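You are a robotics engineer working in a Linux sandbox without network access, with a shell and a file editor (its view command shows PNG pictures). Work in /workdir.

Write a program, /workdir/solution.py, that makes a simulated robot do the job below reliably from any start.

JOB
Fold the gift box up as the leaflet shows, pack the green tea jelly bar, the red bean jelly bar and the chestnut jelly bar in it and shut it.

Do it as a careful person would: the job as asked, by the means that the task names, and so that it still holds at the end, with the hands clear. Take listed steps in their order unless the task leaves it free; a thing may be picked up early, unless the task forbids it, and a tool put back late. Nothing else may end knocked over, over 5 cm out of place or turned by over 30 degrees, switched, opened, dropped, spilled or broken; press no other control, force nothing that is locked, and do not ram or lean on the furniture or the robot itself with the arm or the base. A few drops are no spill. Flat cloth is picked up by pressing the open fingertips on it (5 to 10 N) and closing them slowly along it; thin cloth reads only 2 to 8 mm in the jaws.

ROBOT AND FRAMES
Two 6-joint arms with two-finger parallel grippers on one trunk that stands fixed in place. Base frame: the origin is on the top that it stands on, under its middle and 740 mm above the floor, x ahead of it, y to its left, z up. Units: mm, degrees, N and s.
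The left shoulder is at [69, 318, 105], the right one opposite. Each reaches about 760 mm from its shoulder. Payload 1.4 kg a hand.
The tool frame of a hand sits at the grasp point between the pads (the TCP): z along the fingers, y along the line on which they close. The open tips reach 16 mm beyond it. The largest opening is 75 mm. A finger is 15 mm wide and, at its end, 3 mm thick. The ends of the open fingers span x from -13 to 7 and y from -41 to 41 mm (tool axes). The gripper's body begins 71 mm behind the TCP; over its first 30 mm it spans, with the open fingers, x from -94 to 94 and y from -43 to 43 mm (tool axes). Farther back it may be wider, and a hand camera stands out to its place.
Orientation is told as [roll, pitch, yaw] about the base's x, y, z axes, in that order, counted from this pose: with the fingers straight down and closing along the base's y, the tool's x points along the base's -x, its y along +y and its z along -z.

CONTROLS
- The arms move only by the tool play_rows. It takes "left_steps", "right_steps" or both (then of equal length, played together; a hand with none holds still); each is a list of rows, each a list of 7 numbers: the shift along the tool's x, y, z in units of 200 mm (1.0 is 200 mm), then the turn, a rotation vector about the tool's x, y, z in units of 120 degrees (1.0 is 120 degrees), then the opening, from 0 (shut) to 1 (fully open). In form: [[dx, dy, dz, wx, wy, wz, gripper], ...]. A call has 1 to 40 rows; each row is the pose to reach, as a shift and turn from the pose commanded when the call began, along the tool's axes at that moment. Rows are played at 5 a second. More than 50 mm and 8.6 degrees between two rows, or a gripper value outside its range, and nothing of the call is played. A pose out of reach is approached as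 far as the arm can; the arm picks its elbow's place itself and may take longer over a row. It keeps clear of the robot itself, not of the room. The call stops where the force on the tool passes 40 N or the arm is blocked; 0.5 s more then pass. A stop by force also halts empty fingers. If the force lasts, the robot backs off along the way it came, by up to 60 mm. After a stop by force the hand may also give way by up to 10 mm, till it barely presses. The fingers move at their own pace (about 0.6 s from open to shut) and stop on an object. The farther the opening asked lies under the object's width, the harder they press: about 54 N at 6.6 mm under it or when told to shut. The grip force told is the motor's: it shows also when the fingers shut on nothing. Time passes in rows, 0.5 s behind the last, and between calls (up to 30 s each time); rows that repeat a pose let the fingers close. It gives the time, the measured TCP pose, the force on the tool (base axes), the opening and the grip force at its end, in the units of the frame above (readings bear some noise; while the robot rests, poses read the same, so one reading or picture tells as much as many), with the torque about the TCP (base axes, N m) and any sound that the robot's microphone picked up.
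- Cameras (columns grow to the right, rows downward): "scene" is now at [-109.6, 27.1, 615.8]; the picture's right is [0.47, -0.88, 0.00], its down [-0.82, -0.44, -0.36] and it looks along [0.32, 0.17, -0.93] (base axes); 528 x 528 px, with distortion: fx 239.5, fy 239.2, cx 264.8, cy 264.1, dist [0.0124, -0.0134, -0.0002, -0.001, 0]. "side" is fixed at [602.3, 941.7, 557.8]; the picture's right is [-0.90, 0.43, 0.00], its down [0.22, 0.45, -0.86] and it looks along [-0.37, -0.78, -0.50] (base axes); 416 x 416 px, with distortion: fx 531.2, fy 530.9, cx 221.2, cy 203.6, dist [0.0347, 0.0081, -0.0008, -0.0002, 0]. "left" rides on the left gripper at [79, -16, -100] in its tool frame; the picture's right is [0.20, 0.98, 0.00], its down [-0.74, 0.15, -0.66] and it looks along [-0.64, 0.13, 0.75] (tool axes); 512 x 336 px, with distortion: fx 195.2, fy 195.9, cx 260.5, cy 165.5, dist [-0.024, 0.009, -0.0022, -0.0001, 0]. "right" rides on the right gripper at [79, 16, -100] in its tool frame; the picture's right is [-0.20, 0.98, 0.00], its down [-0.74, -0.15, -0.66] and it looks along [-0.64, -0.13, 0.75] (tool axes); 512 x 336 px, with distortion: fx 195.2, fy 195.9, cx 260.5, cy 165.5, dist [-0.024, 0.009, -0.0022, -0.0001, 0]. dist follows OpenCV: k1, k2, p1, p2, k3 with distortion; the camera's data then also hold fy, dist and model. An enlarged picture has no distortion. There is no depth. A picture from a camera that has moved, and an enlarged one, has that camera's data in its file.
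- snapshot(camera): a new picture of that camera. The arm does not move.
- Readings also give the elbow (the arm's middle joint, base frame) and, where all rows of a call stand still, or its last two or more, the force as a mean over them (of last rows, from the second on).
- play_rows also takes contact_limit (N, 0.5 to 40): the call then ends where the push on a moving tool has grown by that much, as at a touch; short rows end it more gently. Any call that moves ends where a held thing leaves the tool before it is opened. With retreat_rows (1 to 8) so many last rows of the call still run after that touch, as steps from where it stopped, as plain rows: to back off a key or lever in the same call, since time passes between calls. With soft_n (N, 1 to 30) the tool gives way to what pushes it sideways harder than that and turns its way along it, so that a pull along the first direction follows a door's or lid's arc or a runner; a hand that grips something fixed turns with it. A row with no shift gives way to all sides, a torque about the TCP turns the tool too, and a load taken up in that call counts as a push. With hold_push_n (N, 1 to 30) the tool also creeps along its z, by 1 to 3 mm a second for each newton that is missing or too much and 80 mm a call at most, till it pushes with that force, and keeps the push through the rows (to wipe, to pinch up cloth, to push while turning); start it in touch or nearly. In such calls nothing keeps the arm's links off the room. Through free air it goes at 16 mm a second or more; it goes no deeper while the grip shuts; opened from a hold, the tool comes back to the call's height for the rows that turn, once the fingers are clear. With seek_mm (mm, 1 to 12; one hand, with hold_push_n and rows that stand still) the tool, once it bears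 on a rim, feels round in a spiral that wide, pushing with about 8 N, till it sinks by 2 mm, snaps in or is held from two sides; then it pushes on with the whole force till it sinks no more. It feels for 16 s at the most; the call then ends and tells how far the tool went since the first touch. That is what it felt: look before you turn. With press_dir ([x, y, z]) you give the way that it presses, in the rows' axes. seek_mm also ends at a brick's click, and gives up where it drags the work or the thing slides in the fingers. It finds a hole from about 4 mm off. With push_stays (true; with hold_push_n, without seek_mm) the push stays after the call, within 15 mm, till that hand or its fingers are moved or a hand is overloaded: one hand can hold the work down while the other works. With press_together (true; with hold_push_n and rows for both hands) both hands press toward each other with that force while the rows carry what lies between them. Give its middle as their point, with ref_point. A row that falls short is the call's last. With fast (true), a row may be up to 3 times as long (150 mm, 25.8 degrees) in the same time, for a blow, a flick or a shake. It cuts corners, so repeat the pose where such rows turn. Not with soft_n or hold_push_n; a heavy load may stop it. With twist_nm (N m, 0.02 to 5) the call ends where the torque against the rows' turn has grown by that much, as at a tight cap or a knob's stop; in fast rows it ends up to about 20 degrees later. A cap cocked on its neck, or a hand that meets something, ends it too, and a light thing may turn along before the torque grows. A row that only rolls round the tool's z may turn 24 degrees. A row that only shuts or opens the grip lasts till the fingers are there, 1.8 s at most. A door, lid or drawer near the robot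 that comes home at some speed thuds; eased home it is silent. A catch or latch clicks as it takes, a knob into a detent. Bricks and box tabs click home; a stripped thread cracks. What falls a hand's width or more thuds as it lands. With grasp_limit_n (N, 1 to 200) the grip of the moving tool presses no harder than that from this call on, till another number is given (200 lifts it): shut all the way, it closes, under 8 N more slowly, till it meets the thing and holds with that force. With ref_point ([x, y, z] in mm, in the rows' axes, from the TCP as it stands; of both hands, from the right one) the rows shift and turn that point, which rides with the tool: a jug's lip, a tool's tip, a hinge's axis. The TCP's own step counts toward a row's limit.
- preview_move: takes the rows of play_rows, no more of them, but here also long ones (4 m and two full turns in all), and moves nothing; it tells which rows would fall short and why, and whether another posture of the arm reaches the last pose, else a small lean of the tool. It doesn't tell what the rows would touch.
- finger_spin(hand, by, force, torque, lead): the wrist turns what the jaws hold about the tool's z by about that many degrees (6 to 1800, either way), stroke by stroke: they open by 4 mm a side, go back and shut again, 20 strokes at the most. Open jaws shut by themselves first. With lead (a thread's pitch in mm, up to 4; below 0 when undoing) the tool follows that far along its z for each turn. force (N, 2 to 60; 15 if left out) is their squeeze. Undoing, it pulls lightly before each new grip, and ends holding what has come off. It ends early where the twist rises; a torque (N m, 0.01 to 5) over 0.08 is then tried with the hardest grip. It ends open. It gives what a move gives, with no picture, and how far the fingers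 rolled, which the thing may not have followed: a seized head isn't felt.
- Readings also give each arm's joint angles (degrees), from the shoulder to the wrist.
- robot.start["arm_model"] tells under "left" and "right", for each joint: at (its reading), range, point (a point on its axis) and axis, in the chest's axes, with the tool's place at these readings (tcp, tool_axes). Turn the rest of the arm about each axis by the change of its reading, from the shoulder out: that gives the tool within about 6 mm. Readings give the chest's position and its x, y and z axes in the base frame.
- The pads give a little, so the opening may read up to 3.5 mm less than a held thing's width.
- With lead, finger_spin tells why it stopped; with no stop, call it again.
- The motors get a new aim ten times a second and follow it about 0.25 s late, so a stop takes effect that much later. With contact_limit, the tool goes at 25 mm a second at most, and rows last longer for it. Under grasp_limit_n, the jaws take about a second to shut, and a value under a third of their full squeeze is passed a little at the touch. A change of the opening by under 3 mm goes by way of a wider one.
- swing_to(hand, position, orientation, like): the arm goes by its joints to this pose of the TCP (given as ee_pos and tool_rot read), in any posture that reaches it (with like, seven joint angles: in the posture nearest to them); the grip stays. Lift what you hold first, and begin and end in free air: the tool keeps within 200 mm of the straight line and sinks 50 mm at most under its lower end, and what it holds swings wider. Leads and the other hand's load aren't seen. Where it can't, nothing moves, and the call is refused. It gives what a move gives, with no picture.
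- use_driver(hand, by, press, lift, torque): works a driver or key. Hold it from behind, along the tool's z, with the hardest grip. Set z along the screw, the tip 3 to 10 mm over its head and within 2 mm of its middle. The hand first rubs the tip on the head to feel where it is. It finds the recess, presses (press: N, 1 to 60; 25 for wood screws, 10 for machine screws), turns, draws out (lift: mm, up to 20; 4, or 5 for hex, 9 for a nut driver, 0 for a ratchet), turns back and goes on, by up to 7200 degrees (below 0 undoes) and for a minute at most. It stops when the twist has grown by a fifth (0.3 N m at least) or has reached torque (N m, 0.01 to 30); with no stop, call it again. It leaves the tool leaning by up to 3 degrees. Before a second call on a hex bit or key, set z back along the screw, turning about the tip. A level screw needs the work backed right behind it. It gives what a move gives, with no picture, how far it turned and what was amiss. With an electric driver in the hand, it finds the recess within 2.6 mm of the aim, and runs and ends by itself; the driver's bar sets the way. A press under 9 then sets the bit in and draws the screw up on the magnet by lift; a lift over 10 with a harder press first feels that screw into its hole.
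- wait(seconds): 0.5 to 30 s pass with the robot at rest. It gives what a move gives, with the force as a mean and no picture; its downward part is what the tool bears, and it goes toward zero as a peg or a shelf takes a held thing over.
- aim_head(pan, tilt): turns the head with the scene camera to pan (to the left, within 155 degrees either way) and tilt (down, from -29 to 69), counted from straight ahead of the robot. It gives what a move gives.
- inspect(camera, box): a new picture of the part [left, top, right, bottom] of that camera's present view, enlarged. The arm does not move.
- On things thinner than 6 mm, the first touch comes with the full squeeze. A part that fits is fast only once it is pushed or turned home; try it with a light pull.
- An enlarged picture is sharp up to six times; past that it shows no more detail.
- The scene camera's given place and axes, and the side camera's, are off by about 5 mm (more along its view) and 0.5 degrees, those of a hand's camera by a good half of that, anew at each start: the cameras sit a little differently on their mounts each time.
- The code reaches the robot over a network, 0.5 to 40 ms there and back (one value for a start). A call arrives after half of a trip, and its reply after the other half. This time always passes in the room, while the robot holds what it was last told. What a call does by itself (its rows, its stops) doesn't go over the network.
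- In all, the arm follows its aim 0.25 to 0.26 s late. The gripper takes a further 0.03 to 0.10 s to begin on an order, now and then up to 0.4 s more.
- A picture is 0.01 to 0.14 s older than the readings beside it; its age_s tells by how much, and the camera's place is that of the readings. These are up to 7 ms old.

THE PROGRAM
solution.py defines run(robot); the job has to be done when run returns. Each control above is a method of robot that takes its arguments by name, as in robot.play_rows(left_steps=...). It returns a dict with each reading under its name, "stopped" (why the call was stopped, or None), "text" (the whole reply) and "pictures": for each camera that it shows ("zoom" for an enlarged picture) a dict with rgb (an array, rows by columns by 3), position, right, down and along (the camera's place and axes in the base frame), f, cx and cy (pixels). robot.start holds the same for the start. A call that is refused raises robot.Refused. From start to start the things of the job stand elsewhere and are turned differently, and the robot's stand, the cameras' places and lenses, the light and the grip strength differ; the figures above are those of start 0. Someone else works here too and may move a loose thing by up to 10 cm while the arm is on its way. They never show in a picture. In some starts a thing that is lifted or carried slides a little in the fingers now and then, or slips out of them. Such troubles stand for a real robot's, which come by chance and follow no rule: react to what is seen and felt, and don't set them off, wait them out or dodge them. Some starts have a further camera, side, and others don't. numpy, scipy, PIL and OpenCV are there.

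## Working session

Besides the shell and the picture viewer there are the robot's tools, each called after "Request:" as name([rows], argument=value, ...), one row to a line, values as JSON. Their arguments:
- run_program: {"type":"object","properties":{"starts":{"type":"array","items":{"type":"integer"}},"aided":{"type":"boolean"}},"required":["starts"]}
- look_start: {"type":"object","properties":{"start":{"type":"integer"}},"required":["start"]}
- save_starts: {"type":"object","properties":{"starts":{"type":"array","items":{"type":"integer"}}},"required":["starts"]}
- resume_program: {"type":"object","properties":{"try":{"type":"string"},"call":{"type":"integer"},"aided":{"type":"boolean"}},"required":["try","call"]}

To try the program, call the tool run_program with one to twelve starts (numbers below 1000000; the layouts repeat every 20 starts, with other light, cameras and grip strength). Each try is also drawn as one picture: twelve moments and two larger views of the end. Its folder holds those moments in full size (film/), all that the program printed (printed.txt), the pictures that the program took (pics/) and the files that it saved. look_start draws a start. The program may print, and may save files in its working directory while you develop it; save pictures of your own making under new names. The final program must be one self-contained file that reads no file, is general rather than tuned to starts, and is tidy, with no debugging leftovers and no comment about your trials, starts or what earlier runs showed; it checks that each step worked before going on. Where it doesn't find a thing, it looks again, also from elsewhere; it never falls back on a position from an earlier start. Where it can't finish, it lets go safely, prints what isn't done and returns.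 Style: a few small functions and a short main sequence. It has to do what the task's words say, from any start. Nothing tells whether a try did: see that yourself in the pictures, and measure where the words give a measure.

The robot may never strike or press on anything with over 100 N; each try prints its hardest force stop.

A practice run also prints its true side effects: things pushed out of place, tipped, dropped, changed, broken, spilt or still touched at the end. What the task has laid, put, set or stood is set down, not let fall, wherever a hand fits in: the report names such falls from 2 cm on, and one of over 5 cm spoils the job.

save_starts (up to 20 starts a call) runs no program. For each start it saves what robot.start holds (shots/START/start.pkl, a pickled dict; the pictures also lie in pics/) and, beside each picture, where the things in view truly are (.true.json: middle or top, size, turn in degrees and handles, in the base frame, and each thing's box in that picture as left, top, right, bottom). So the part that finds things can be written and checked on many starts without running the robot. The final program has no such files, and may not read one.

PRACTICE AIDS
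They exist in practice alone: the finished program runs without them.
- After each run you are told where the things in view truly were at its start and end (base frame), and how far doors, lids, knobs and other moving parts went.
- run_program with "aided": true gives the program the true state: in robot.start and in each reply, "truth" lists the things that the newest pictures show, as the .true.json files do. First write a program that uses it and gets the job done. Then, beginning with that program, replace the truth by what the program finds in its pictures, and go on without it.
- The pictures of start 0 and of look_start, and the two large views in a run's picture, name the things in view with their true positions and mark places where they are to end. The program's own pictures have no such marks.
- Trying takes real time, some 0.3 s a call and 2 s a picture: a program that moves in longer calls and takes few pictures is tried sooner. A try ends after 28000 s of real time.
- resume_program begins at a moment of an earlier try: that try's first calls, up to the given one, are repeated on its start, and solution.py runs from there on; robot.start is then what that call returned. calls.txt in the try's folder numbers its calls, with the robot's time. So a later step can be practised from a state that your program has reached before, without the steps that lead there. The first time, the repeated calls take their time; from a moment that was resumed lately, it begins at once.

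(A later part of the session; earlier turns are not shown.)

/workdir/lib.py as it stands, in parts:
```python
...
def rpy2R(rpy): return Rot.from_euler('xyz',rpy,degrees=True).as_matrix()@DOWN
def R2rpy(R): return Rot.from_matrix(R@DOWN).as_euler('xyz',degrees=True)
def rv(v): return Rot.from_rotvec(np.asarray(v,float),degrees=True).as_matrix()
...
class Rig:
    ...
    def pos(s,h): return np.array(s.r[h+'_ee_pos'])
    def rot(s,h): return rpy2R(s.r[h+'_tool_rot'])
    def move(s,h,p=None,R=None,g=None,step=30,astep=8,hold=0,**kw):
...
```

```bash
cd /workdir && cat > viz.py <<'E'
import numpy as np, json, cv2, sys, glob
from PIL import Image
def load(p):
    c=json.load(open(p.replace('.png','.json'))); c['rgb']=np.array(Image.open(p).convert('RGB')); return c
def project(c,P):
    P=np.asarray(P,float)-np.array(c['position'])
    x=P@np.array(c['right']); y=P@np.array(c['down']); z=P@np.array(c['along'])
    x=x/z;y=y/z
    if 'dist' in c:
        k1,k2,p1,p2,k3=c['dist']; r=x*x+y*y; k=1+k1*r+k2*r*r+k3*r**3
        x,y=x*k+2*p1*x*y+p2*(r+2*x*x),y*k+p1*(r+2*y*y)+2*p2*x*y
    return np.stack([c['f']*x+c['cx'],c.get('fy',c['f'])*y+c['cy']],-1)
def tile(paths,out,cols=3,h=528):
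    ims=[np.array(Image.open(p).convert('RGB')) if isinstance(p,str) else p for p in paths]
    ims=[cv2.resize(i,(int(i.shape[1]*h/i.shape[0]),h),interpolation=cv2.INTER_AREA if i.shape[0]>h else cv2.INTER_CUBIC) for i in ims]
    for i,p in zip(ims,paths):
        if isinstance(p,str): cv2.putText(i,p.split('/')[-1][:-4],(4,16),0,0.5,(255,255,0),1)
    rows=[np.hstack(ims[i:i+cols]) for i in range(0,len(ims),cols)]
    W=max(r.shape[1] for r in rows)
    Image.fromarray(np.vstack([np.pad(r,((0,0),(0,W-r.shape[1]),(0,0))) for r in rows])).save(out)
if __name__=='__main__':
    d=sorted(glob.glob('runs/*'))[-1] if sys.argv[1]=='last' else glob.glob('runs/'+sys.argv[1]+'*')[0]
    cols=int(sys.argv[2]); h=int(sys.argv[3])
    ps=[p for p in sorted(glob.glob(d+'/pics/*.png')) if '/000_' not in p]
    if len(sys.argv)>4: ps=eval('ps['+sys.argv[4]+']')
    print(d,len(ps)); tile(ps,'tmp/a.png',cols,h)
E
python3 viz.py last 3 528 5:
python3 - <<'E'
from viz import *
a=np.radians(-5.0); c=np.array([205,98,2.]); u=np.array([np.cos(a),np.sin(a),0]); v=np.array([-np.sin(a),np.cos(a),0])
S=3
U,V=np.meshgrid(np.arange(130,-300,-1/S),np.arange(220,-220,-1/S),indexing='ij')
P=c+U[...,None]*u+V[...,None]*v
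out=np.zeros(U.shape+(3,),np.uint8)
for i in (3,4,5,6):
    k=load(f'runs/005_start0/pics/00{i}_zoom.png'); m=project(k,P).astype(np.float32)
    w=cv2.remap(k['rgb'],m[...,0],m[...,1],cv2.INTER_CUBIC); ok=(m>1).all(-1)&(m<526).all(-1)
    out[ok]=w[ok]
for x in range(-300,131,20):
    cv2.line(out,(0,(130-x)*S),(12,(130-x)*S),(255,255,0)); cv2.putText(out,str(x),(14,(130-x)*S+4),0,.4,(255,255,0))
for y in range(-220,221,20):
    cv2.line(out,((220-y)*S,0),((220-y)*S,12),(255,255,0)); cv2.putText(out,str(y),((220-y)*S-10,24),0,.4,(255,255,0))
Image.fromarray(out).save('tmp/b.png')
E
```

```text
runs/005_start0 3
```

View /workdir/tmp/a.png

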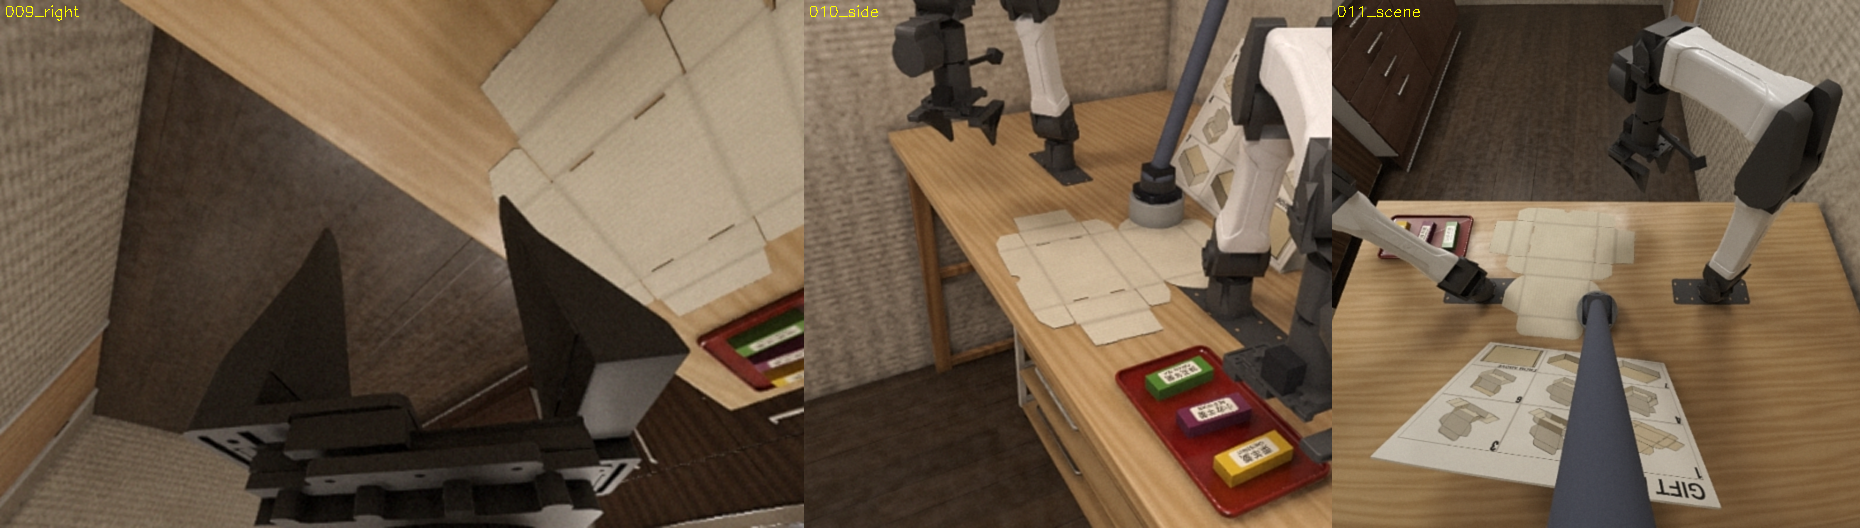

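View /workdir/tmp/b.png

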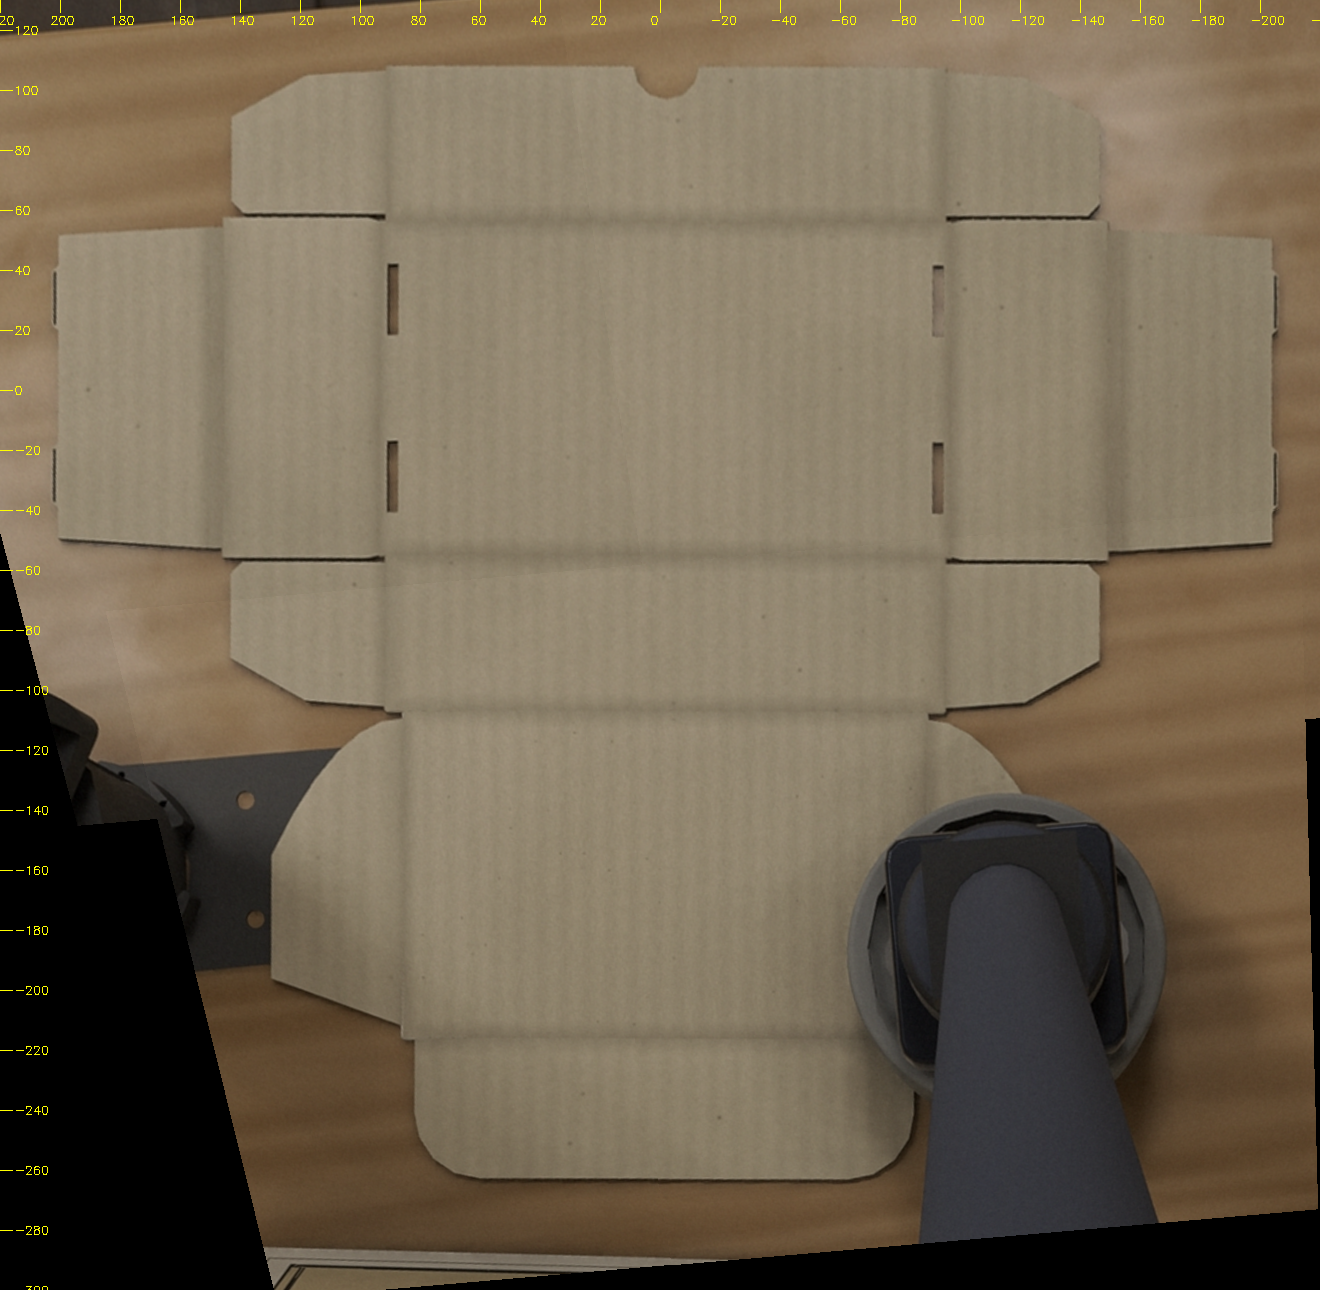

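```bash
cd /workdir && cat > kin.py <<'E'
import numpy as np
from scipy.spatial.transform import Rotation as Rot
J=[0,1,3,4,5,6]
def skew(a): return np.array([[0,-a[2],a[1]],[a[2],0,-a[0]],[-a[1],a[0],0]])
class Kin:
    def __init__(s,start,h):
        m=start['arm_model'][h]; c=np.array(start['chest position'])
        s.at=np.array(m['at'])[J]; s.ax=np.array(m['axis'])[J]; s.ax/=np.linalg.norm(s.ax,axis=1)[:,None]
        s.pt=np.array(m['point'])[J]+c; s.rng=np.array(m['range'])[J]
        s.p0=np.array(m['tcp'])+c; s.R0=Rot.from_matrix(np.array(m['tool_axes']).T).as_matrix()
        s.K=[skew(a) for a in s.ax]; s.K2=[k@k for k in s.K]
    def fk(s,q,full=False):
        R=np.eye(3); t=np.zeros(3); A=[];P=[];Fr=[]
        for i in range(6):
            A.append(R@s.ax[i]); P.append(R@s.pt[i]+t)
            a=np.radians(q[i]-s.at[i]); Q=np.eye(3)+np.sin(a)*s.K[i]+(1-np.cos(a))*s.K2[i]
            t=t+R@(s.pt[i]-Q@s.pt[i]); R=R@Q; Fr.append((R,t))
        p=R@s.p0+t; Rt=R@s.R0
        return (p,Rt,np.array(A),np.array(P),Fr) if full else (p,Rt)
    def jac(s,q):
        p,R,A,P,_=s.fk(q,True)
        return p,R,np.vstack([np.cross(A,p-P).T,A.T])
    def ik(s,p,R,q0=None,clip=False):
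        q=np.array(s.at if q0 is None else q0,float)
        for it in range(60):
            pc,Rc,Jm=s.jac(q)
            e=np.r_[p-pc,200*Rot.from_matrix(R@Rc.T).as_rotvec()]
            if np.linalg.norm(e)<0.05: break
            Jm[3:]*=200
            d=np.degrees(np.linalg.solve(Jm.T@Jm+25*np.eye(6),Jm.T@e))
            q=q+d*min(1,20/np.abs(d).max())
            if clip: q=np.clip(q,s.rng[:,0],s.rng[:,1])
        return q,np.linalg.norm(e)
    def margin(s,q): return np.minimum(q-s.rng[:,0],s.rng[:,1]-q)
E
python3 - <<'E'
import pickle
from kin import *; from lib import *
d=pickle.load(open('shots/0/start.pkl','rb'))
for h in ('left','right'):
    k=Kin(d,h)
    p,R,A,P,_=k.fk(np.array([0,0,90,0,90,0.]),True); print(h,p,R2rpy(R)); print(A); print(P)
k=Kin(d,'right')
for p,r in (([150,-50,330],[0,-90,45]),([250,0,330],[0,-90,90]),([250,0,330],[0,-70,90])):
    print(k.ik(np.array(p),rpy2R(r)))
E
```

```text
left [565.3 299.9 384.9] [ 152.2  -90.  -152.2]
[[ 0.  0. -1.]
 [-0.  1.  0.]
 [-0.  1.  0.]
 [-0.  1.  0.]
 [-0. -0.  1.]
 [-1. -0. -0.]]
[[ 60.  299.9  64. ]
 [ 80.  299.8 104.9]
 [ 80.  299.9 368.9]
 [325.  299.9 428.9]
 [399.  300.  468.4]
 [434.4 299.9 428.9]]
right [ 565.4 -300.   385. ] [ 36.8 -90.  -36.8]
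[[ 0.  0.  1.]
 [-0.  1.  0.]
 [-0.  1.  0.]
 [-0.  1. -0.]
 [-0. -0. -1.]
 [ 1.  0. -0.]]
[[  60.  -300.1   64. ]
 [  80.  -300.   104.9]
 [  80.  -300.1  368.9]
 [ 325.  -300.   429. ]
 [ 399.1 -300.1  468.4]
 [ 434.3 -300.1  428.9]]
(array([101.7, -47.4, 130.2,   7.2, 146.7,  -0. ]), np.float64(0.0038177661004597974))
(array([ 35.2, -25.1, 122.1,  -6.9,  35.2,   0. ]), np.float64(0.013950530618588789))
(array([ 39.9, -14.6,  93.9,  40.2,  43.9, -22.2]), np.float64(0.03990800379257921))
```

```bash
cd /workdir && cat >> lib.py <<'E'
def project(c,P):
    P=np.asarray(P,float)-np.array(c['position'])
    x=P@np.array(c['right']); y=P@np.array(c['down']); z=P@np.array(c['along'])
    x=x/z;y=y/z
    if 'dist' in c:
        k1,k2,p1,p2,k3=c['dist']; r=x*x+y*y; k=1+k1*r+k2*r*r+k3*r**3
        x,y=x*k+2*p1*x*y+p2*(r+2*x*x),y*k+p1*(r+2*y*y)+2*p2*x*y
    return np.stack([c['f']*x+c['cx'],c.get('fy',c['f'])*y+c['cy']],-1)
def zoom(robot,c,name,P,half):
    u=project(c,P); s=half*c['f']/((np.array(P)-c['position'])@c['along']); H,W=c['rgb'].shape[:2]
    s=min(s,H/2-1); u=np.clip(u,s,[W-s,H-s])
    return robot.inspect(camera=name,box=[int(u[0]-s),int(u[1]-s),int(u[0]+s),int(u[1]+s)])
E
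cat > solution.py <<'E'
import sys; sys.path.insert(0,'/workdir')
from lib import *
def run(robot):
    g=Rig(robot)
    r=robot.aim_head(pan=0,tilt=55)
    c=robot.snapshot(camera="scene")['pictures']['scene']
    R=rpy2R([0,-90,90])
    g.move('right',[330,-100,200],rpy2R([0,-50,50]))
    for roll,op,p in ((0,1,[250,30,300]),(0,0,[250,30,300]),(90,1,[250,30,300]),(-90,0,[250,30,300])):
        g.move('right',p,rv([0,-30,0])@R@rv([0,0,roll-30]),op,hold=3)
        zoom(robot,c,'scene',g.pos('right')-g.rot('right')[:,2]*90,140)
        robot.snapshot(camera='right')
        zoom(robot,robot.start['pictures']['side'],'side',g.pos('right')-g.rot('right')[:,2]*90,140)
        print(json.dumps([g.pos('right').tolist(),g.rot('right').tolist()]))
E
```

```text
(no output)
```

Request:
run_program(starts=[0], aided=true)

```text
start 0: the program ran to its end; ended at 17 s after 19 calls; force stops 0; side effects: none; picture: runs/006_start0/film.png
truly, at the start (base frame, mm): gift box middle [205.0, 98.0, 1.0], turned 85.0 degrees; green tea jelly bar middle [217.0, 413.0, 13.0], turned 3.0 degrees; gift box inside top [201.0, 98.0, 2.0], turned 85.0 degrees; red bean jelly bar middle [217.0, 485.0, 13.0], turned -4.0 degrees; chestnut jelly bar middle [217.0, 557.0, 13.0], turned 2.0 degrees; sweets tray middle [217.0, 485.0, 6.0], turned 0.0 degrees; gift box left front ear middle [275.0, -26.0, 1.0], turned to -0.0 degrees (shut 90.0, open 0.0); gift box left inner wall middle [190.0, -80.0, 1.0], turned to 0.0 degrees (shut 90.0, open 0.0); gift box left wall top middle [192.0, -52.0, 1.0], turned to 0.0 degrees (shut 90.0, open 0.0); gift box left outer wall middle [195.0, -24.0, 1.0], turned to -0.0 degrees (shut 90.0, open 0.0); gift box right inner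 wall middle [221.0, 275.0, 1.0], turned to 0.0 degrees (shut 90.0, open 0.0); gift box right wall top middle [218.0, 248.0, 1.0], turned to 0.0 degrees (shut 90.0, open 0.0); gift box left back ear middle [115.0, -13.0, 1.0], turned to 0.0 degrees (shut 90.0, open 0.0); gift box front wall middle [287.0, 91.0, 1.0], turned to 0.0 degrees (shut 90.0, open 0.0); gift box right outer wall middle [216.0, 219.0, 1.0], turned to 0.0 degrees (shut 90.0, open 0.0); gift box right back ear middle [135.0, 222.0, 1.0], turned to 0.0 degrees (shut 90.0, open 0.0)
truly, at the end (base frame, mm): gift box middle [205.0, 98.0, 1.0], turned 85.0 degrees; green tea jelly bar middle [217.0, 413.0, 13.0], turned 3.0 degrees; gift box inside top [201.0, 98.0, 2.0], turned 85.0 degrees; red bean jelly bar middle [217.0, 485.0, 13.0], turned -4.0 degrees; chestnut jelly bar middle [217.0, 557.0, 13.0], turned 2.0 degrees; sweets tray middle [217.0, 485.0, 6.0], turned 0.0 degrees; gift box left front ear middle [275.0, -26.0, 1.0], turned to -0.0 degrees (shut 90.0, open 0.0); gift box front wall middle [287.0, 91.0, 1.0], turned to 0.0 degrees (shut 90.0, open 0.0); gift box left outer wall middle [195.0, -24.0, 1.0], turned to -0.0 degrees (shut 90.0, open 0.0); gift box left wall top middle [192.0, -52.0, 1.0], turned to 0.0 degrees (shut 90.0, open 0.0); gift box left inner wall middle [190.0, -80.0, 1.0], turned to 0.0 degrees (shut 90.0, open 0.0); gift box left back ear middle [115.0, -13.0, 1.0], turned to 0.0 degrees (shut 90.0, open 0.0); gift box back wall middle [124.0, 105.0, 1.0], turned to -0.0 degrees (shut 90.0, open 0.0); gift box right front ear middle [296.0, 208.0, 1.0], turned to -0.0 degrees (shut 90.0, open 0.0); gift box right outer wall middle [216.0, 219.0, 1.0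], turned to 0.0 degrees (shut 90.0, open 0.0); gift box right wall top middle [218.0, 248.0, 1.0], turned to 0.0 degrees (shut 90.0, open 0.0)
truly, parts that move: gift box left front ear turns from 90 (shut) to 0 (open) degrees: -0 at the start, -0 to -0 on the way, -0 at the end; gift box left inner wall turns from 90 (shut) to 0 (open) degrees: 0 at the start, 0 to 0 on the way, 0 at the end; gift box left wall top turns from 90 (shut) to 0 (open) degrees: 0 at the start, 0 to 0 on the way, 0 at the end; gift box left outer wall turns from 90 (shut) to 0 (open) degrees: -0 at the start, -0 to -0 on the way, -0 at the end; gift box right inner wall turns from 90 (shut) to 0 (open) degrees: 0 at the start, 0 to 0 on the way, 0 at the end; gift box right wall top turns from 90 (shut) to 0 (open) degrees: 0 at the start, 0 to 0 on the way, 0 at the end; gift box left back ear turns from 90 (shut) to 0 (open) degrees: 0 at the start, 0 to 0 on the way, 0 at the end; gift box front wall turns from 90 (shut) to 0 (open) degrees: 0 at the start, 0 to 0 on the way, 0 at the end
t=3.7 right cmd [ 330. -100.  200.] [  0. -50.  50.] at [ 330.3 -100.9  201.3] [0.4, -50.0, 49.2] F [1.7, 0.8, 1.7] w 74.9 q [30.9, -18.7, 0.0, 114.3, 35.9, 75.7, -12.0] None []
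t=7.2 right cmd [250.  30. 300.] [ -90.  -30. -180.] at [251.5  27.5 297.7] [-89.9, -30.5, 179.3] F [-0.6, -0.1, -0.1] w 74.9 q [46.9, -27.9, 0.0, 135.7, -17.7, 47.5, -59.6] None []
[[251.5, 27.5, 297.7], [[0.8615648567647177, -0.5075210349112013, 0.011331227235168162], [-0.010526524172787294, 0.004455389048714932, 0.9999346687645472], [-0.5075383629607042, -0.8616278481056008, -0.0015038258146036557]]]
t=9.2 right cmd [250.  30. 300.] [ -90.  -30. -180.] at [250.8  28.2 299.4] [-90.0, -30.1, 179.6] F [-0.6, -0.6, -0.4] w 0.0 q [46.9, -27.9, 0.0, 135.6, -17.7, 47.3, -59.9] None []
[[250.8, 28.2, 299.4], [[0.8651303374398585, -0.5014985156965559, 0.006981260297961617], [-0.006039847264148468, 0.003501176998332564, 0.9999756307053946], [-0.5015107371594574, -0.8651514205697044, -2.636779683484747e-16]]]
t=12.8 right cmd [250.  30. 300.] [ 90. -60.  -0.] at [249.   29.8 301. ] [90.3, -60.1, -0.5] F [-0.7, -0.4, 0.7] w 74.6 q [37.8, -17.5, 0.0, 125.4, -18.2, 38.0, 30.1] None []
[[249.0, 29.8, 301.0], [[-0.4984687588681524, -0.8668975492343018, 0.004187548686918174], [0.004350070956465946, 0.00232913709183058, 0.9999878259274366], [-0.8668967489356029, 0.49848090660723304, 0.00261006377575701]]]
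t=17.4 right cmd [250.  30. 300.] [-90.  60. 180.] at [250.1  30.4 300.8] [-90.9, 25.8, 179.8] F [0.0, 0.9, 0.1] w 0.0 q [47.4, -25.7, 0.0, 144.4, -29.7, 47.3, -115.1] None []
[[250.1, 30.4, 300.8], [[0.9003132863521404, 0.4352295835114185, -0.003346050550434465], [-0.003142698993547466, 0.01418816898937025, 0.9998944040766329], [0.4352310993723275, -0.9002077013096512, 0.01414159262420284]]]
```

```bash
cd /workdir && python3 viz.py last 4 480 "1::3]+ps[3::3]+ps[2::3"
```

```text
runs/006_start0 12
```

View /workdir/tmp/a.png

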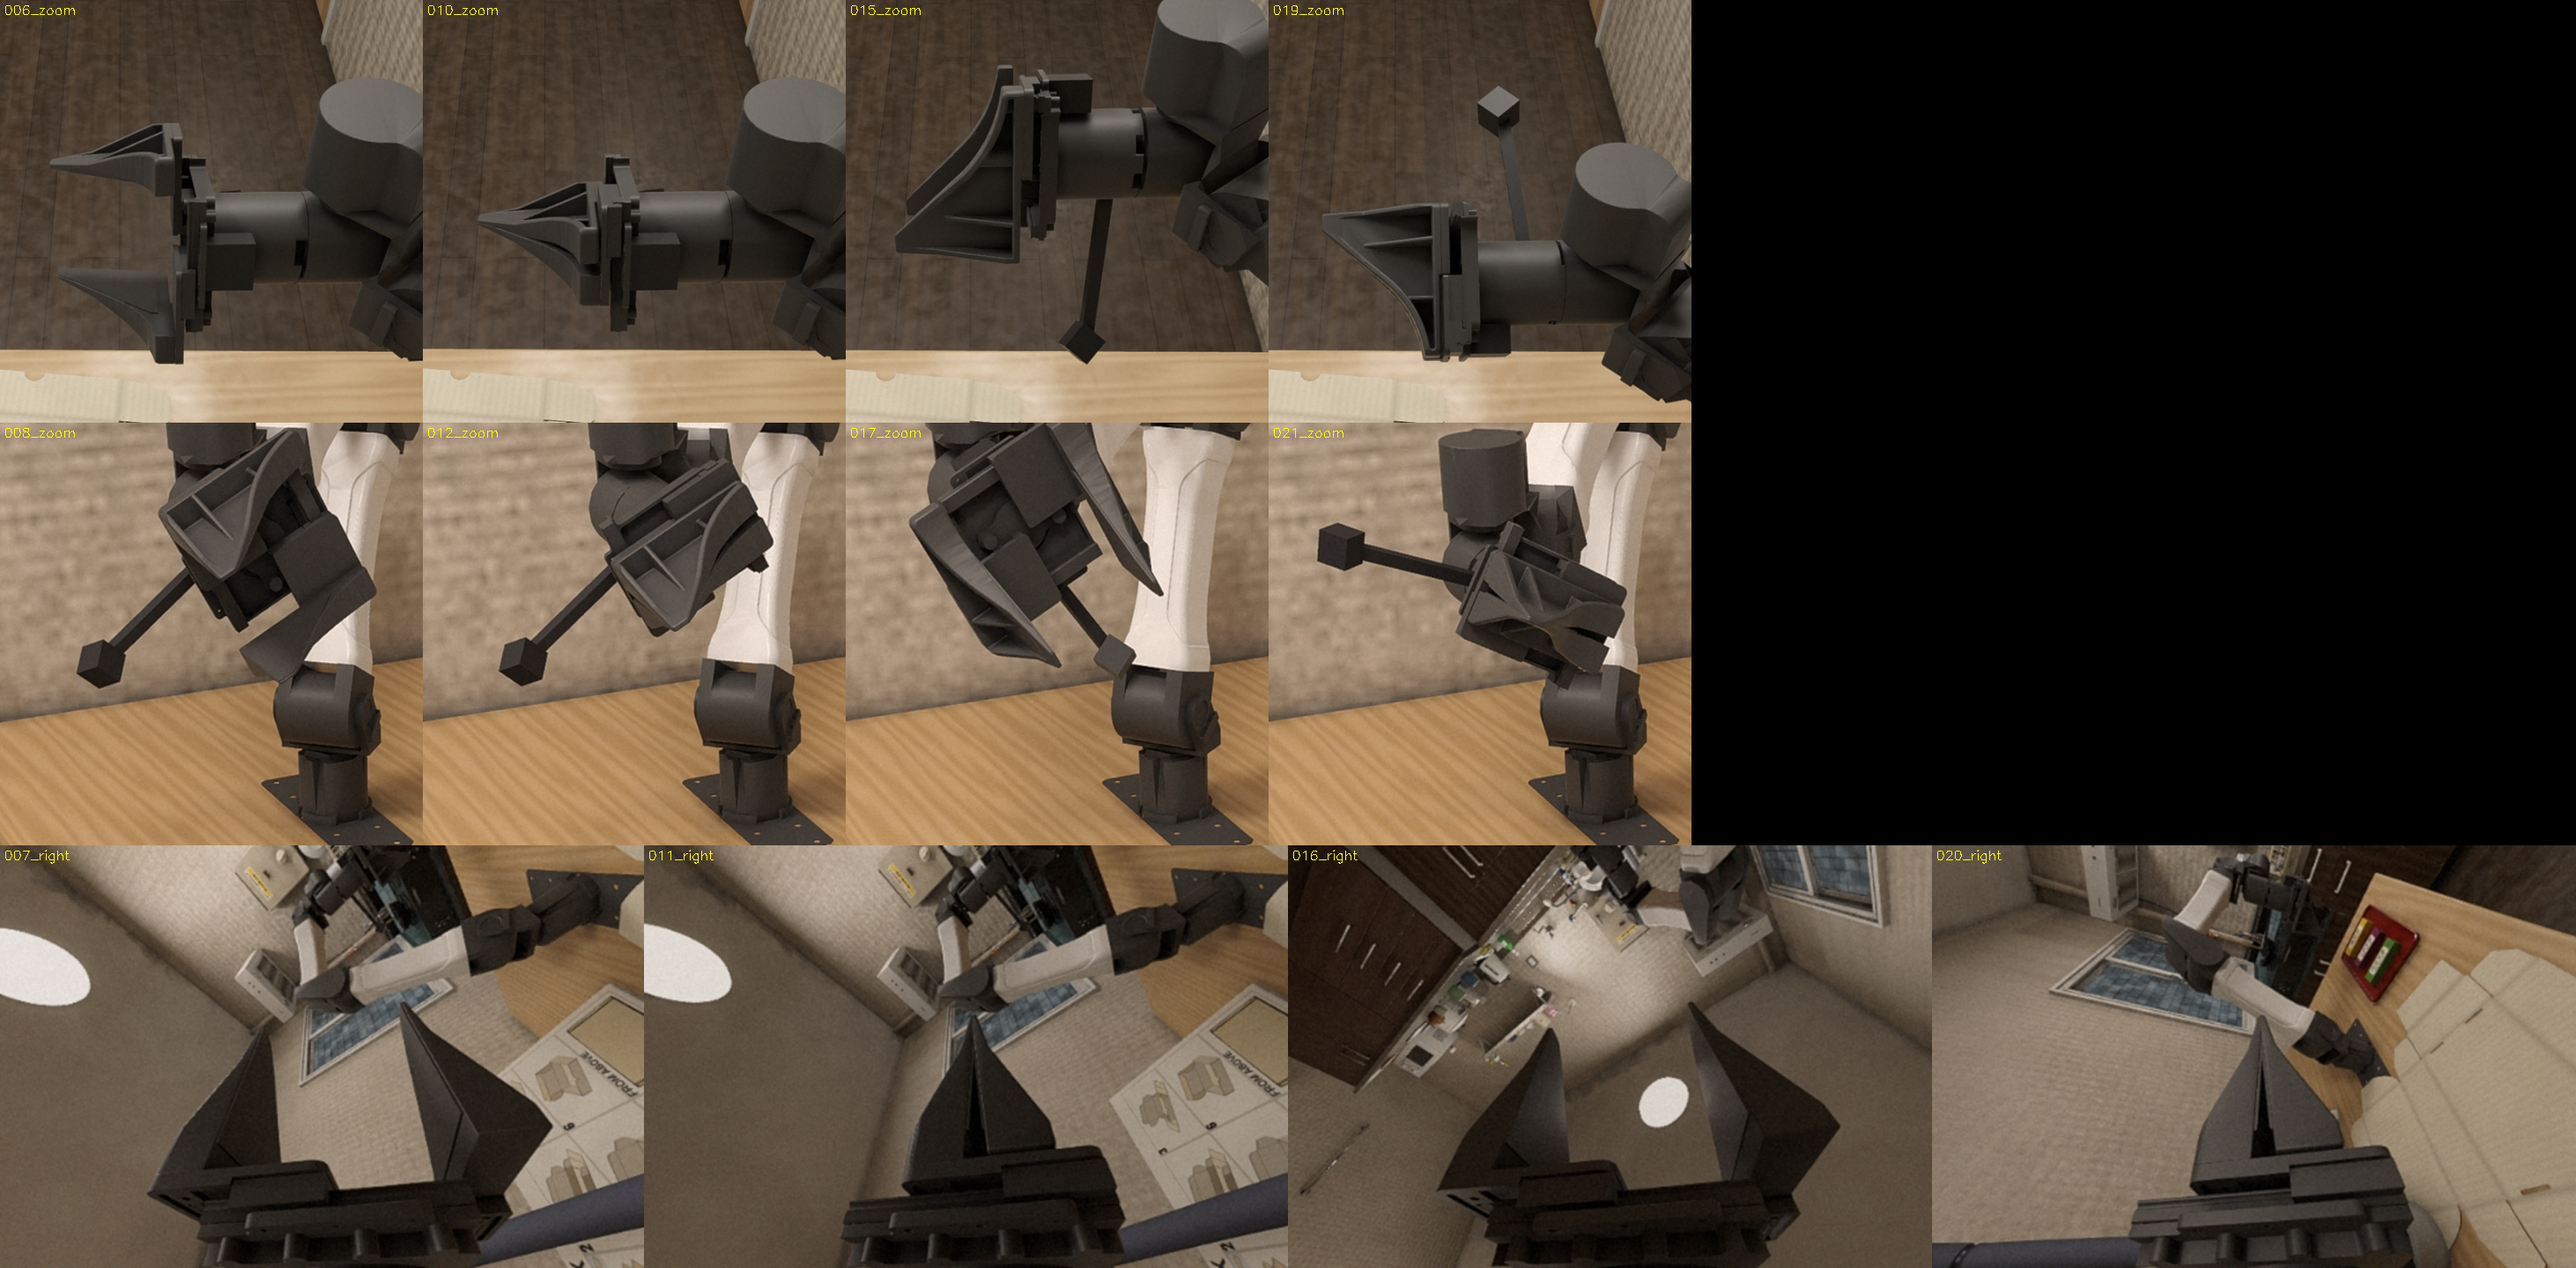

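```bash
cd /workdir && cat > boxm.py <<'E'
import numpy as np
from lib import rv
def mirror(P): return [(u,-v) for u,v in P]
# flat outline of each panel in the box frame (u toward front wall, v left); hinge point, hinge axis (+ = folding up), parent
def panels():
    P={}
    P['base']=(None,None,None,[(56,95.5),(-56,95.5),(-56,-95.5),(56,-95.5)])
    P['front']=('base',(56,0),(0,-1),[(56,93),(107.5,93),(107.5,10.5),(100,7.5),(97,0),(100,-7.5),(107.5,-10.5),(107.5,-93),(56,-93)])
    P['back']=('base',(-56,0),(0,1),[(-56,93),(-107.5,93),(-107.5,-93),(-56,-93)])
    P['lid']=('back',(-107.5,0),(0,1),[(-107.5,88),(-216,88),(-216,-88),(-107.5,-88)])
    P['tuck']=('lid',(-216,0),(0,1),[(-216,83),(-241,83),(-252,80),(-260,72),(-263,61),(-263,-61),(-260,-72),(-252,-80),(-241,-83),(-216,-83)])
    for n,s in (('L',1),('R',-1)):
        f=lambda Q:[(u,s*v) for u,v in Q]
        P['fear'+n]=('front',(0,93*s),(s,0),f([(58,93),(58,141),(62,144.5),(90.5,144.5),(104,120),(106,93)]))
        P['bear'+n]=('back',(0,93*s),(s,0),f([(-58,93),(-58,141),(-62,144.5),(-90.5,144.5),(-104,120),(-106,93)]))
        P['outer'+n]=('base',(0,95.5*s),(s,0),f([(56.5,95.5),(56.5,147),(-56.5,147),(-56.5,95.5)]))
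        P['top'+n]=('outer'+n,(0,147*s),(s,0),f([(54,147),(53.7,152),(-53.7,152),(-54,147)]))
        P['inner'+n]=('top'+n,(0,152*s),(s,0),f([(53.7,152),(51,202),(-51,202),(-53.7,152)]))
        P['wing'+n]=('lid',(0,88*s),(s,0),f([(-109.5,88),(-110.5,94),(-114,101),(-121,109),(-131,117),(-143,124.5),(-155,131),(-196,131),(-212,88)]))
    return P
PAN=panels()
def frames(ang):
    F={}
    for n,(par,pt,ax,_) in PAN.items():
        if par is None: F[n]=(np.eye(3),np.zeros(3)); continue
        R,t=F[par]; Q=rv(np.array([*ax,0.])*ang.get(n,0)); p=np.array([*pt,1.])
        F[n]=(R@Q,t+R@(p-Q@p))
    return F
def outlines(ang,x,y,yaw,z=2.):
    Rb=rv([0,0,yaw]); c=np.array([x,y,0.])
    return {n:(np.array([[u,v,z] for u,v in PAN[n][3]])@R.T+t)@Rb.T+c for n,(R,t) in frames(ang).items()}
E
cat >> viz.py <<'E'
def overlay(c,polys,k=2,col=(255,0,255)):
    im=cv2.resize(c['rgb'],None,fx=k,fy=k,interpolation=cv2.INTER_CUBIC)
    for P in polys:
        Q=np.vstack([np.linspace(P[i],P[(i+1)%len(P)],6) for i in range(len(P))])
        if (((Q-c['position'])@np.array(c['along']))<10).any(): continue
        cv2.polylines(im,[np.int32((project(c,Q)*k+(k-1)/2)*16)],True,col,1,cv2.LINE_AA,4)
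    return im
E
python3 - <<'E'
from viz import *; from boxm import *
o=outlines({},205,98,-5).values()
tile([overlay(load(p),o) for p in ('runs/005_start0/pics/009_right.png','runs/006_start0/pics/020_right.png')],'tmp/a.png',2,500)
import pickle
from kin import *; from lib import *
d=pickle.load(open('shots/0/start.pkl','rb'))
k=Kin(d,'left')
for r in (80,120,160,200,300,400,500,560):
  print(r,[ (z,round(k.margin(k.ik(np.array([60+r,300,z]),rpy2R([0,0,0]),[0,20,80,70,90,0])[0]).min())) for z in (16,60,100,150,200)],k.ik(np.array([60+r,300,16]),rpy2R([0,0,0]),[0,20,80,70,90,0])[0])
E
```

```text
80 [(16, 23), (60, 17), (100, 8), (150, -2), (200, -12)] [ -0.  -31.3 152.1  59.1  90.   -0.1]
120 [(16, 29), (60, 23), (100, 13), (150, 2), (200, -9)] [ -0.  -19.6 146.1  53.6  90.   -0. ]
160 [(16, 36), (60, 26), (100, 16), (150, 5), (200, -6)] [ -0.   -9.5 138.8  50.6  90.   -0. ]
200 [(16, 38), (60, 27), (100, 18), (150, 7), (200, -5)] [ -0.   -0.4 130.6  49.7  90.   -0. ]
300 [(16, 34), (60, 25), (100, 16), (150, 5), (200, -8)] [ -0.   20.2 106.1  53.7  90.   -0. ]
400 [(16, 22), (60, 13), (100, 3), (150, -14), (200, -33)] [-0.  41.8 72.4 65.8 90.  -0. ]
500 [(16, -8), (60, -15), (100, -18), (150, -23), (200, -26)] [-0.  78.1  4.9 96.4 90.  -0. ]
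560 [(16, -7), (60, -12), (100, -15), (150, -19), (200, -23)] [-0.  81.   1.8 95.3 90.  -0. ]
```

View /workdir/tmp/a.png

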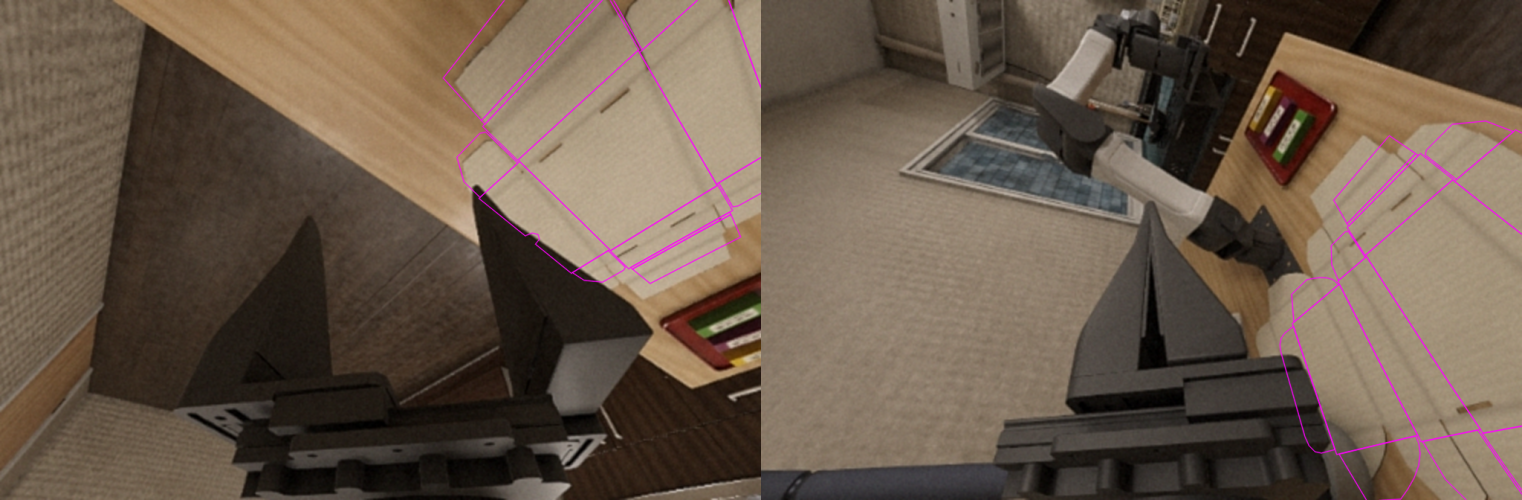

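```bash
cd /workdir && cat > lib.py <<'E'
import numpy as np, json, time
from scipy.spatial.transform import Rotation as Rot
np.set_printoptions(precision=1,suppress=True,linewidth=200)
DOWN=np.diag([-1.,1.,-1.])
HANDS=('left','right')
def rpy2R(rpy): return Rot.from_euler('xyz',rpy,degrees=True).as_matrix()@DOWN
def R2rpy(R): return Rot.from_matrix(R@DOWN).as_euler('xyz',degrees=True)
def rv(v): return Rot.from_rotvec(np.asarray(v,float),degrees=True).as_matrix()
def logR(R): return Rot.from_matrix(R).as_rotvec(degrees=True)
def A(*x): return np.array(x,float)
def project(c,P):
    P=np.asarray(P,float)-np.array(c['position'])
    x=P@np.array(c['right']); y=P@np.array(c['down']); z=P@np.array(c['along'])
    x=x/z;y=y/z
    if 'dist' in c:
        k1,k2,p1,p2,k3=c['dist']; r=x*x+y*y; k=1+k1*r+k2*r*r+k3*r**3
        x,y=x*k+2*p1*x*y+p2*(r+2*x*x),y*k+p1*(r+2*y*y)+2*p2*x*y
    return np.stack([c['f']*x+c['cx'],c.get('fy',c['f'])*y+c['cy']],-1)
def short(n): return n.replace('gift box ','').replace('left ','R').replace('right ','L').replace(' wall','').replace(' ','')
class Rig:
    def __init__(s,robot):
        s.robot=robot; s.r=robot.start; s.cams=dict(robot.start['pictures'])
        s.cmd={h:(s.pos(h),s.rot(h),min(1,s.r[h+'_gripper_width']/75)) for h in HANDS}
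    def pos(s,h): return np.array(s.r[h+'_ee_pos'])
    def rot(s,h): return rpy2R(s.r[h+'_tool_rot'])
    def path(s,step=30,astep=8,hold=0,quiet=False,**kw):
        W={h:[s.cmd[h]]+list(kw.pop(h)) for h in HANDS if h in kw}
        for h,w in W.items():
            for i in range(1,len(w)):
                x=tuple(w[i])+(None,)*3; w[i]=tuple(w[i-1][j] if x[j] is None else x[j] for j in range(3))
        rows={h:[] for h in W}
        for i in range(1,len(next(iter(W.values())))):
            n=int(max(max(1,np.ceil(np.linalg.norm(w[i][0]-w[i-1][0])/step),np.ceil(np.linalg.norm(logR(w[i-1][1].T@w[i][1]))/astep)) for w in W.values()))
            for h,w in W.items():
                a,b=w[i-1],w[i]; d=logR(a[1].T@b[1])
                rows[h]+=[(a[0]+(b[0]-a[0])*k/n,a[1]@rv(d*k/n),b[2]) for k in range(1,n+1)]
        for h in W: rows[h]+=[rows[h][-1]]*hold
        N=len(next(iter(rows.values()))); i=0
        while i<N:
            n=min(40,N-i)
            while any(np.linalg.norm(logR(s.cmd[h][1].T@x[1]))>110 or np.abs(s.cmd[h][1].T@(x[0]-s.cmd[h][0])).max()>600 for h in W for x in rows[h][i:i+n]): n-=1
            args={}
            for h in W:
                p0,R0,_=s.cmd[h]
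                args[h+'_steps']=[[float(x) for x in (*(R0.T@(p-p0)/200),*(logR(R0.T@R)/120),g)] for p,R,g in rows[h][i:i+n]]
            s.r=s.robot.play_rows(**args,**kw)
            for h in W: s.cmd[h]=rows[h][i+n-1]
            i+=n
            bad=[l for l in s.r['text'].split('\n') if 'reach' in l or 'sound' in l or 'heard' in l]
            if bad: print('!!',bad)
            if s.r['stopped'] or any('reach' in b for b in bad):
                for h in W: s.cmd[h]=(s.pos(h),s.rot(h),s.cmd[h][2])
                break
        if not quiet:
            for h in W: s.show(h)
        return s.r
    def move(s,h,p=None,R=None,g=None,**kw): return s.path(**{h:[(p,R,g)]},**kw)
    def show(s,h):
        r=s.r
        print(f"t={r['clock']:.0f}",h[0],'cmd',s.cmd[h][0],'d',s.pos(h)-s.cmd[h][0],logR(s.rot(h)@s.cmd[h][1].T),'F',r[h+'_force'],'w',r[h+'_gripper_width'],r['stopped'] or '')
    def snap(s,name):
        s.r=s.robot.snapshot(camera=name); s.cams[name]=s.r['pictures'][name]; return s.cams[name]
    def zoom(s,name,P,half):
        c=s.cams[name]; u=project(c,P); k=half*c['f']/((np.array(P)-c['position'])@c['along']); H,W=c['rgb'].shape[:2]
        k=min(k,H/2-1); u=np.clip(u,k,[W-k,H-k])
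        s.r=s.robot.inspect(camera=name,box=[int(u[0]-k),int(u[1]-k),int(u[0]+k),int(u[1]+k)]); return s.r['pictures']['zoom']
    def truth(s):
        T=s.r.get('truth',[])
        print('   T',*[f"box{t['centre']} {t['yaw']-90:.0f} tilt{t['tilt']}" for t in T if t['name']=='gift box'],*[f"{short(t['name'])}={t['now']:.0f}" for t in T if t.get('now')])
E
cat > solution.py <<'E'
import sys; sys.path.insert(0,'/workdir')
from lib import *
def run(robot):
    g=Rig(robot)
    robot.aim_head(pan=0,tilt=69); g.snap('scene')
    Rb=rv([0,0,-5]); B=lambda u,v,z: A(205,98,0)+Rb@A(u,v,z)
    RL=Rb@rv([-20,0,0])@rpy2R([0,0,-70])
    g.path(left=[(A(300,450,130),rpy2R([0,0,-30]),0),(B(0,40,100),RL),(B(0,40,35),)])
    for z in (25,20,15,10,5):
        g.move('left',B(0,40,z),step=4)
    RR=Rb@rv([25,0,0])@DOWN
    tip=A(0,-37.5,16)
    P=lambda v,z: B(0,v,z)-RR@tip
    g.path(right=[(P(-225,60),RR,1),(P(-225,15),)])
    for z in (8,4,0,-4):
        g.move('right',P(-225,z),step=3)
    g.snap('right'); g.zoom('scene',B(0,-170,0),100)
    for v in (-210,-204,-200,-196):
        g.move('right',P(v,-3),step=3); g.truth()
    g.snap('right'); g.zoom('scene',B(0,-170,0),100)
    for v,z in ((-196,5),(-194,15),(-188,30),(-175,45)):
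        g.move('right',P(v,z),step=3); g.truth()
    g.snap('right'); g.zoom('scene',B(0,-170,0),100); g.truth()
E
```

```text
(no output)
```

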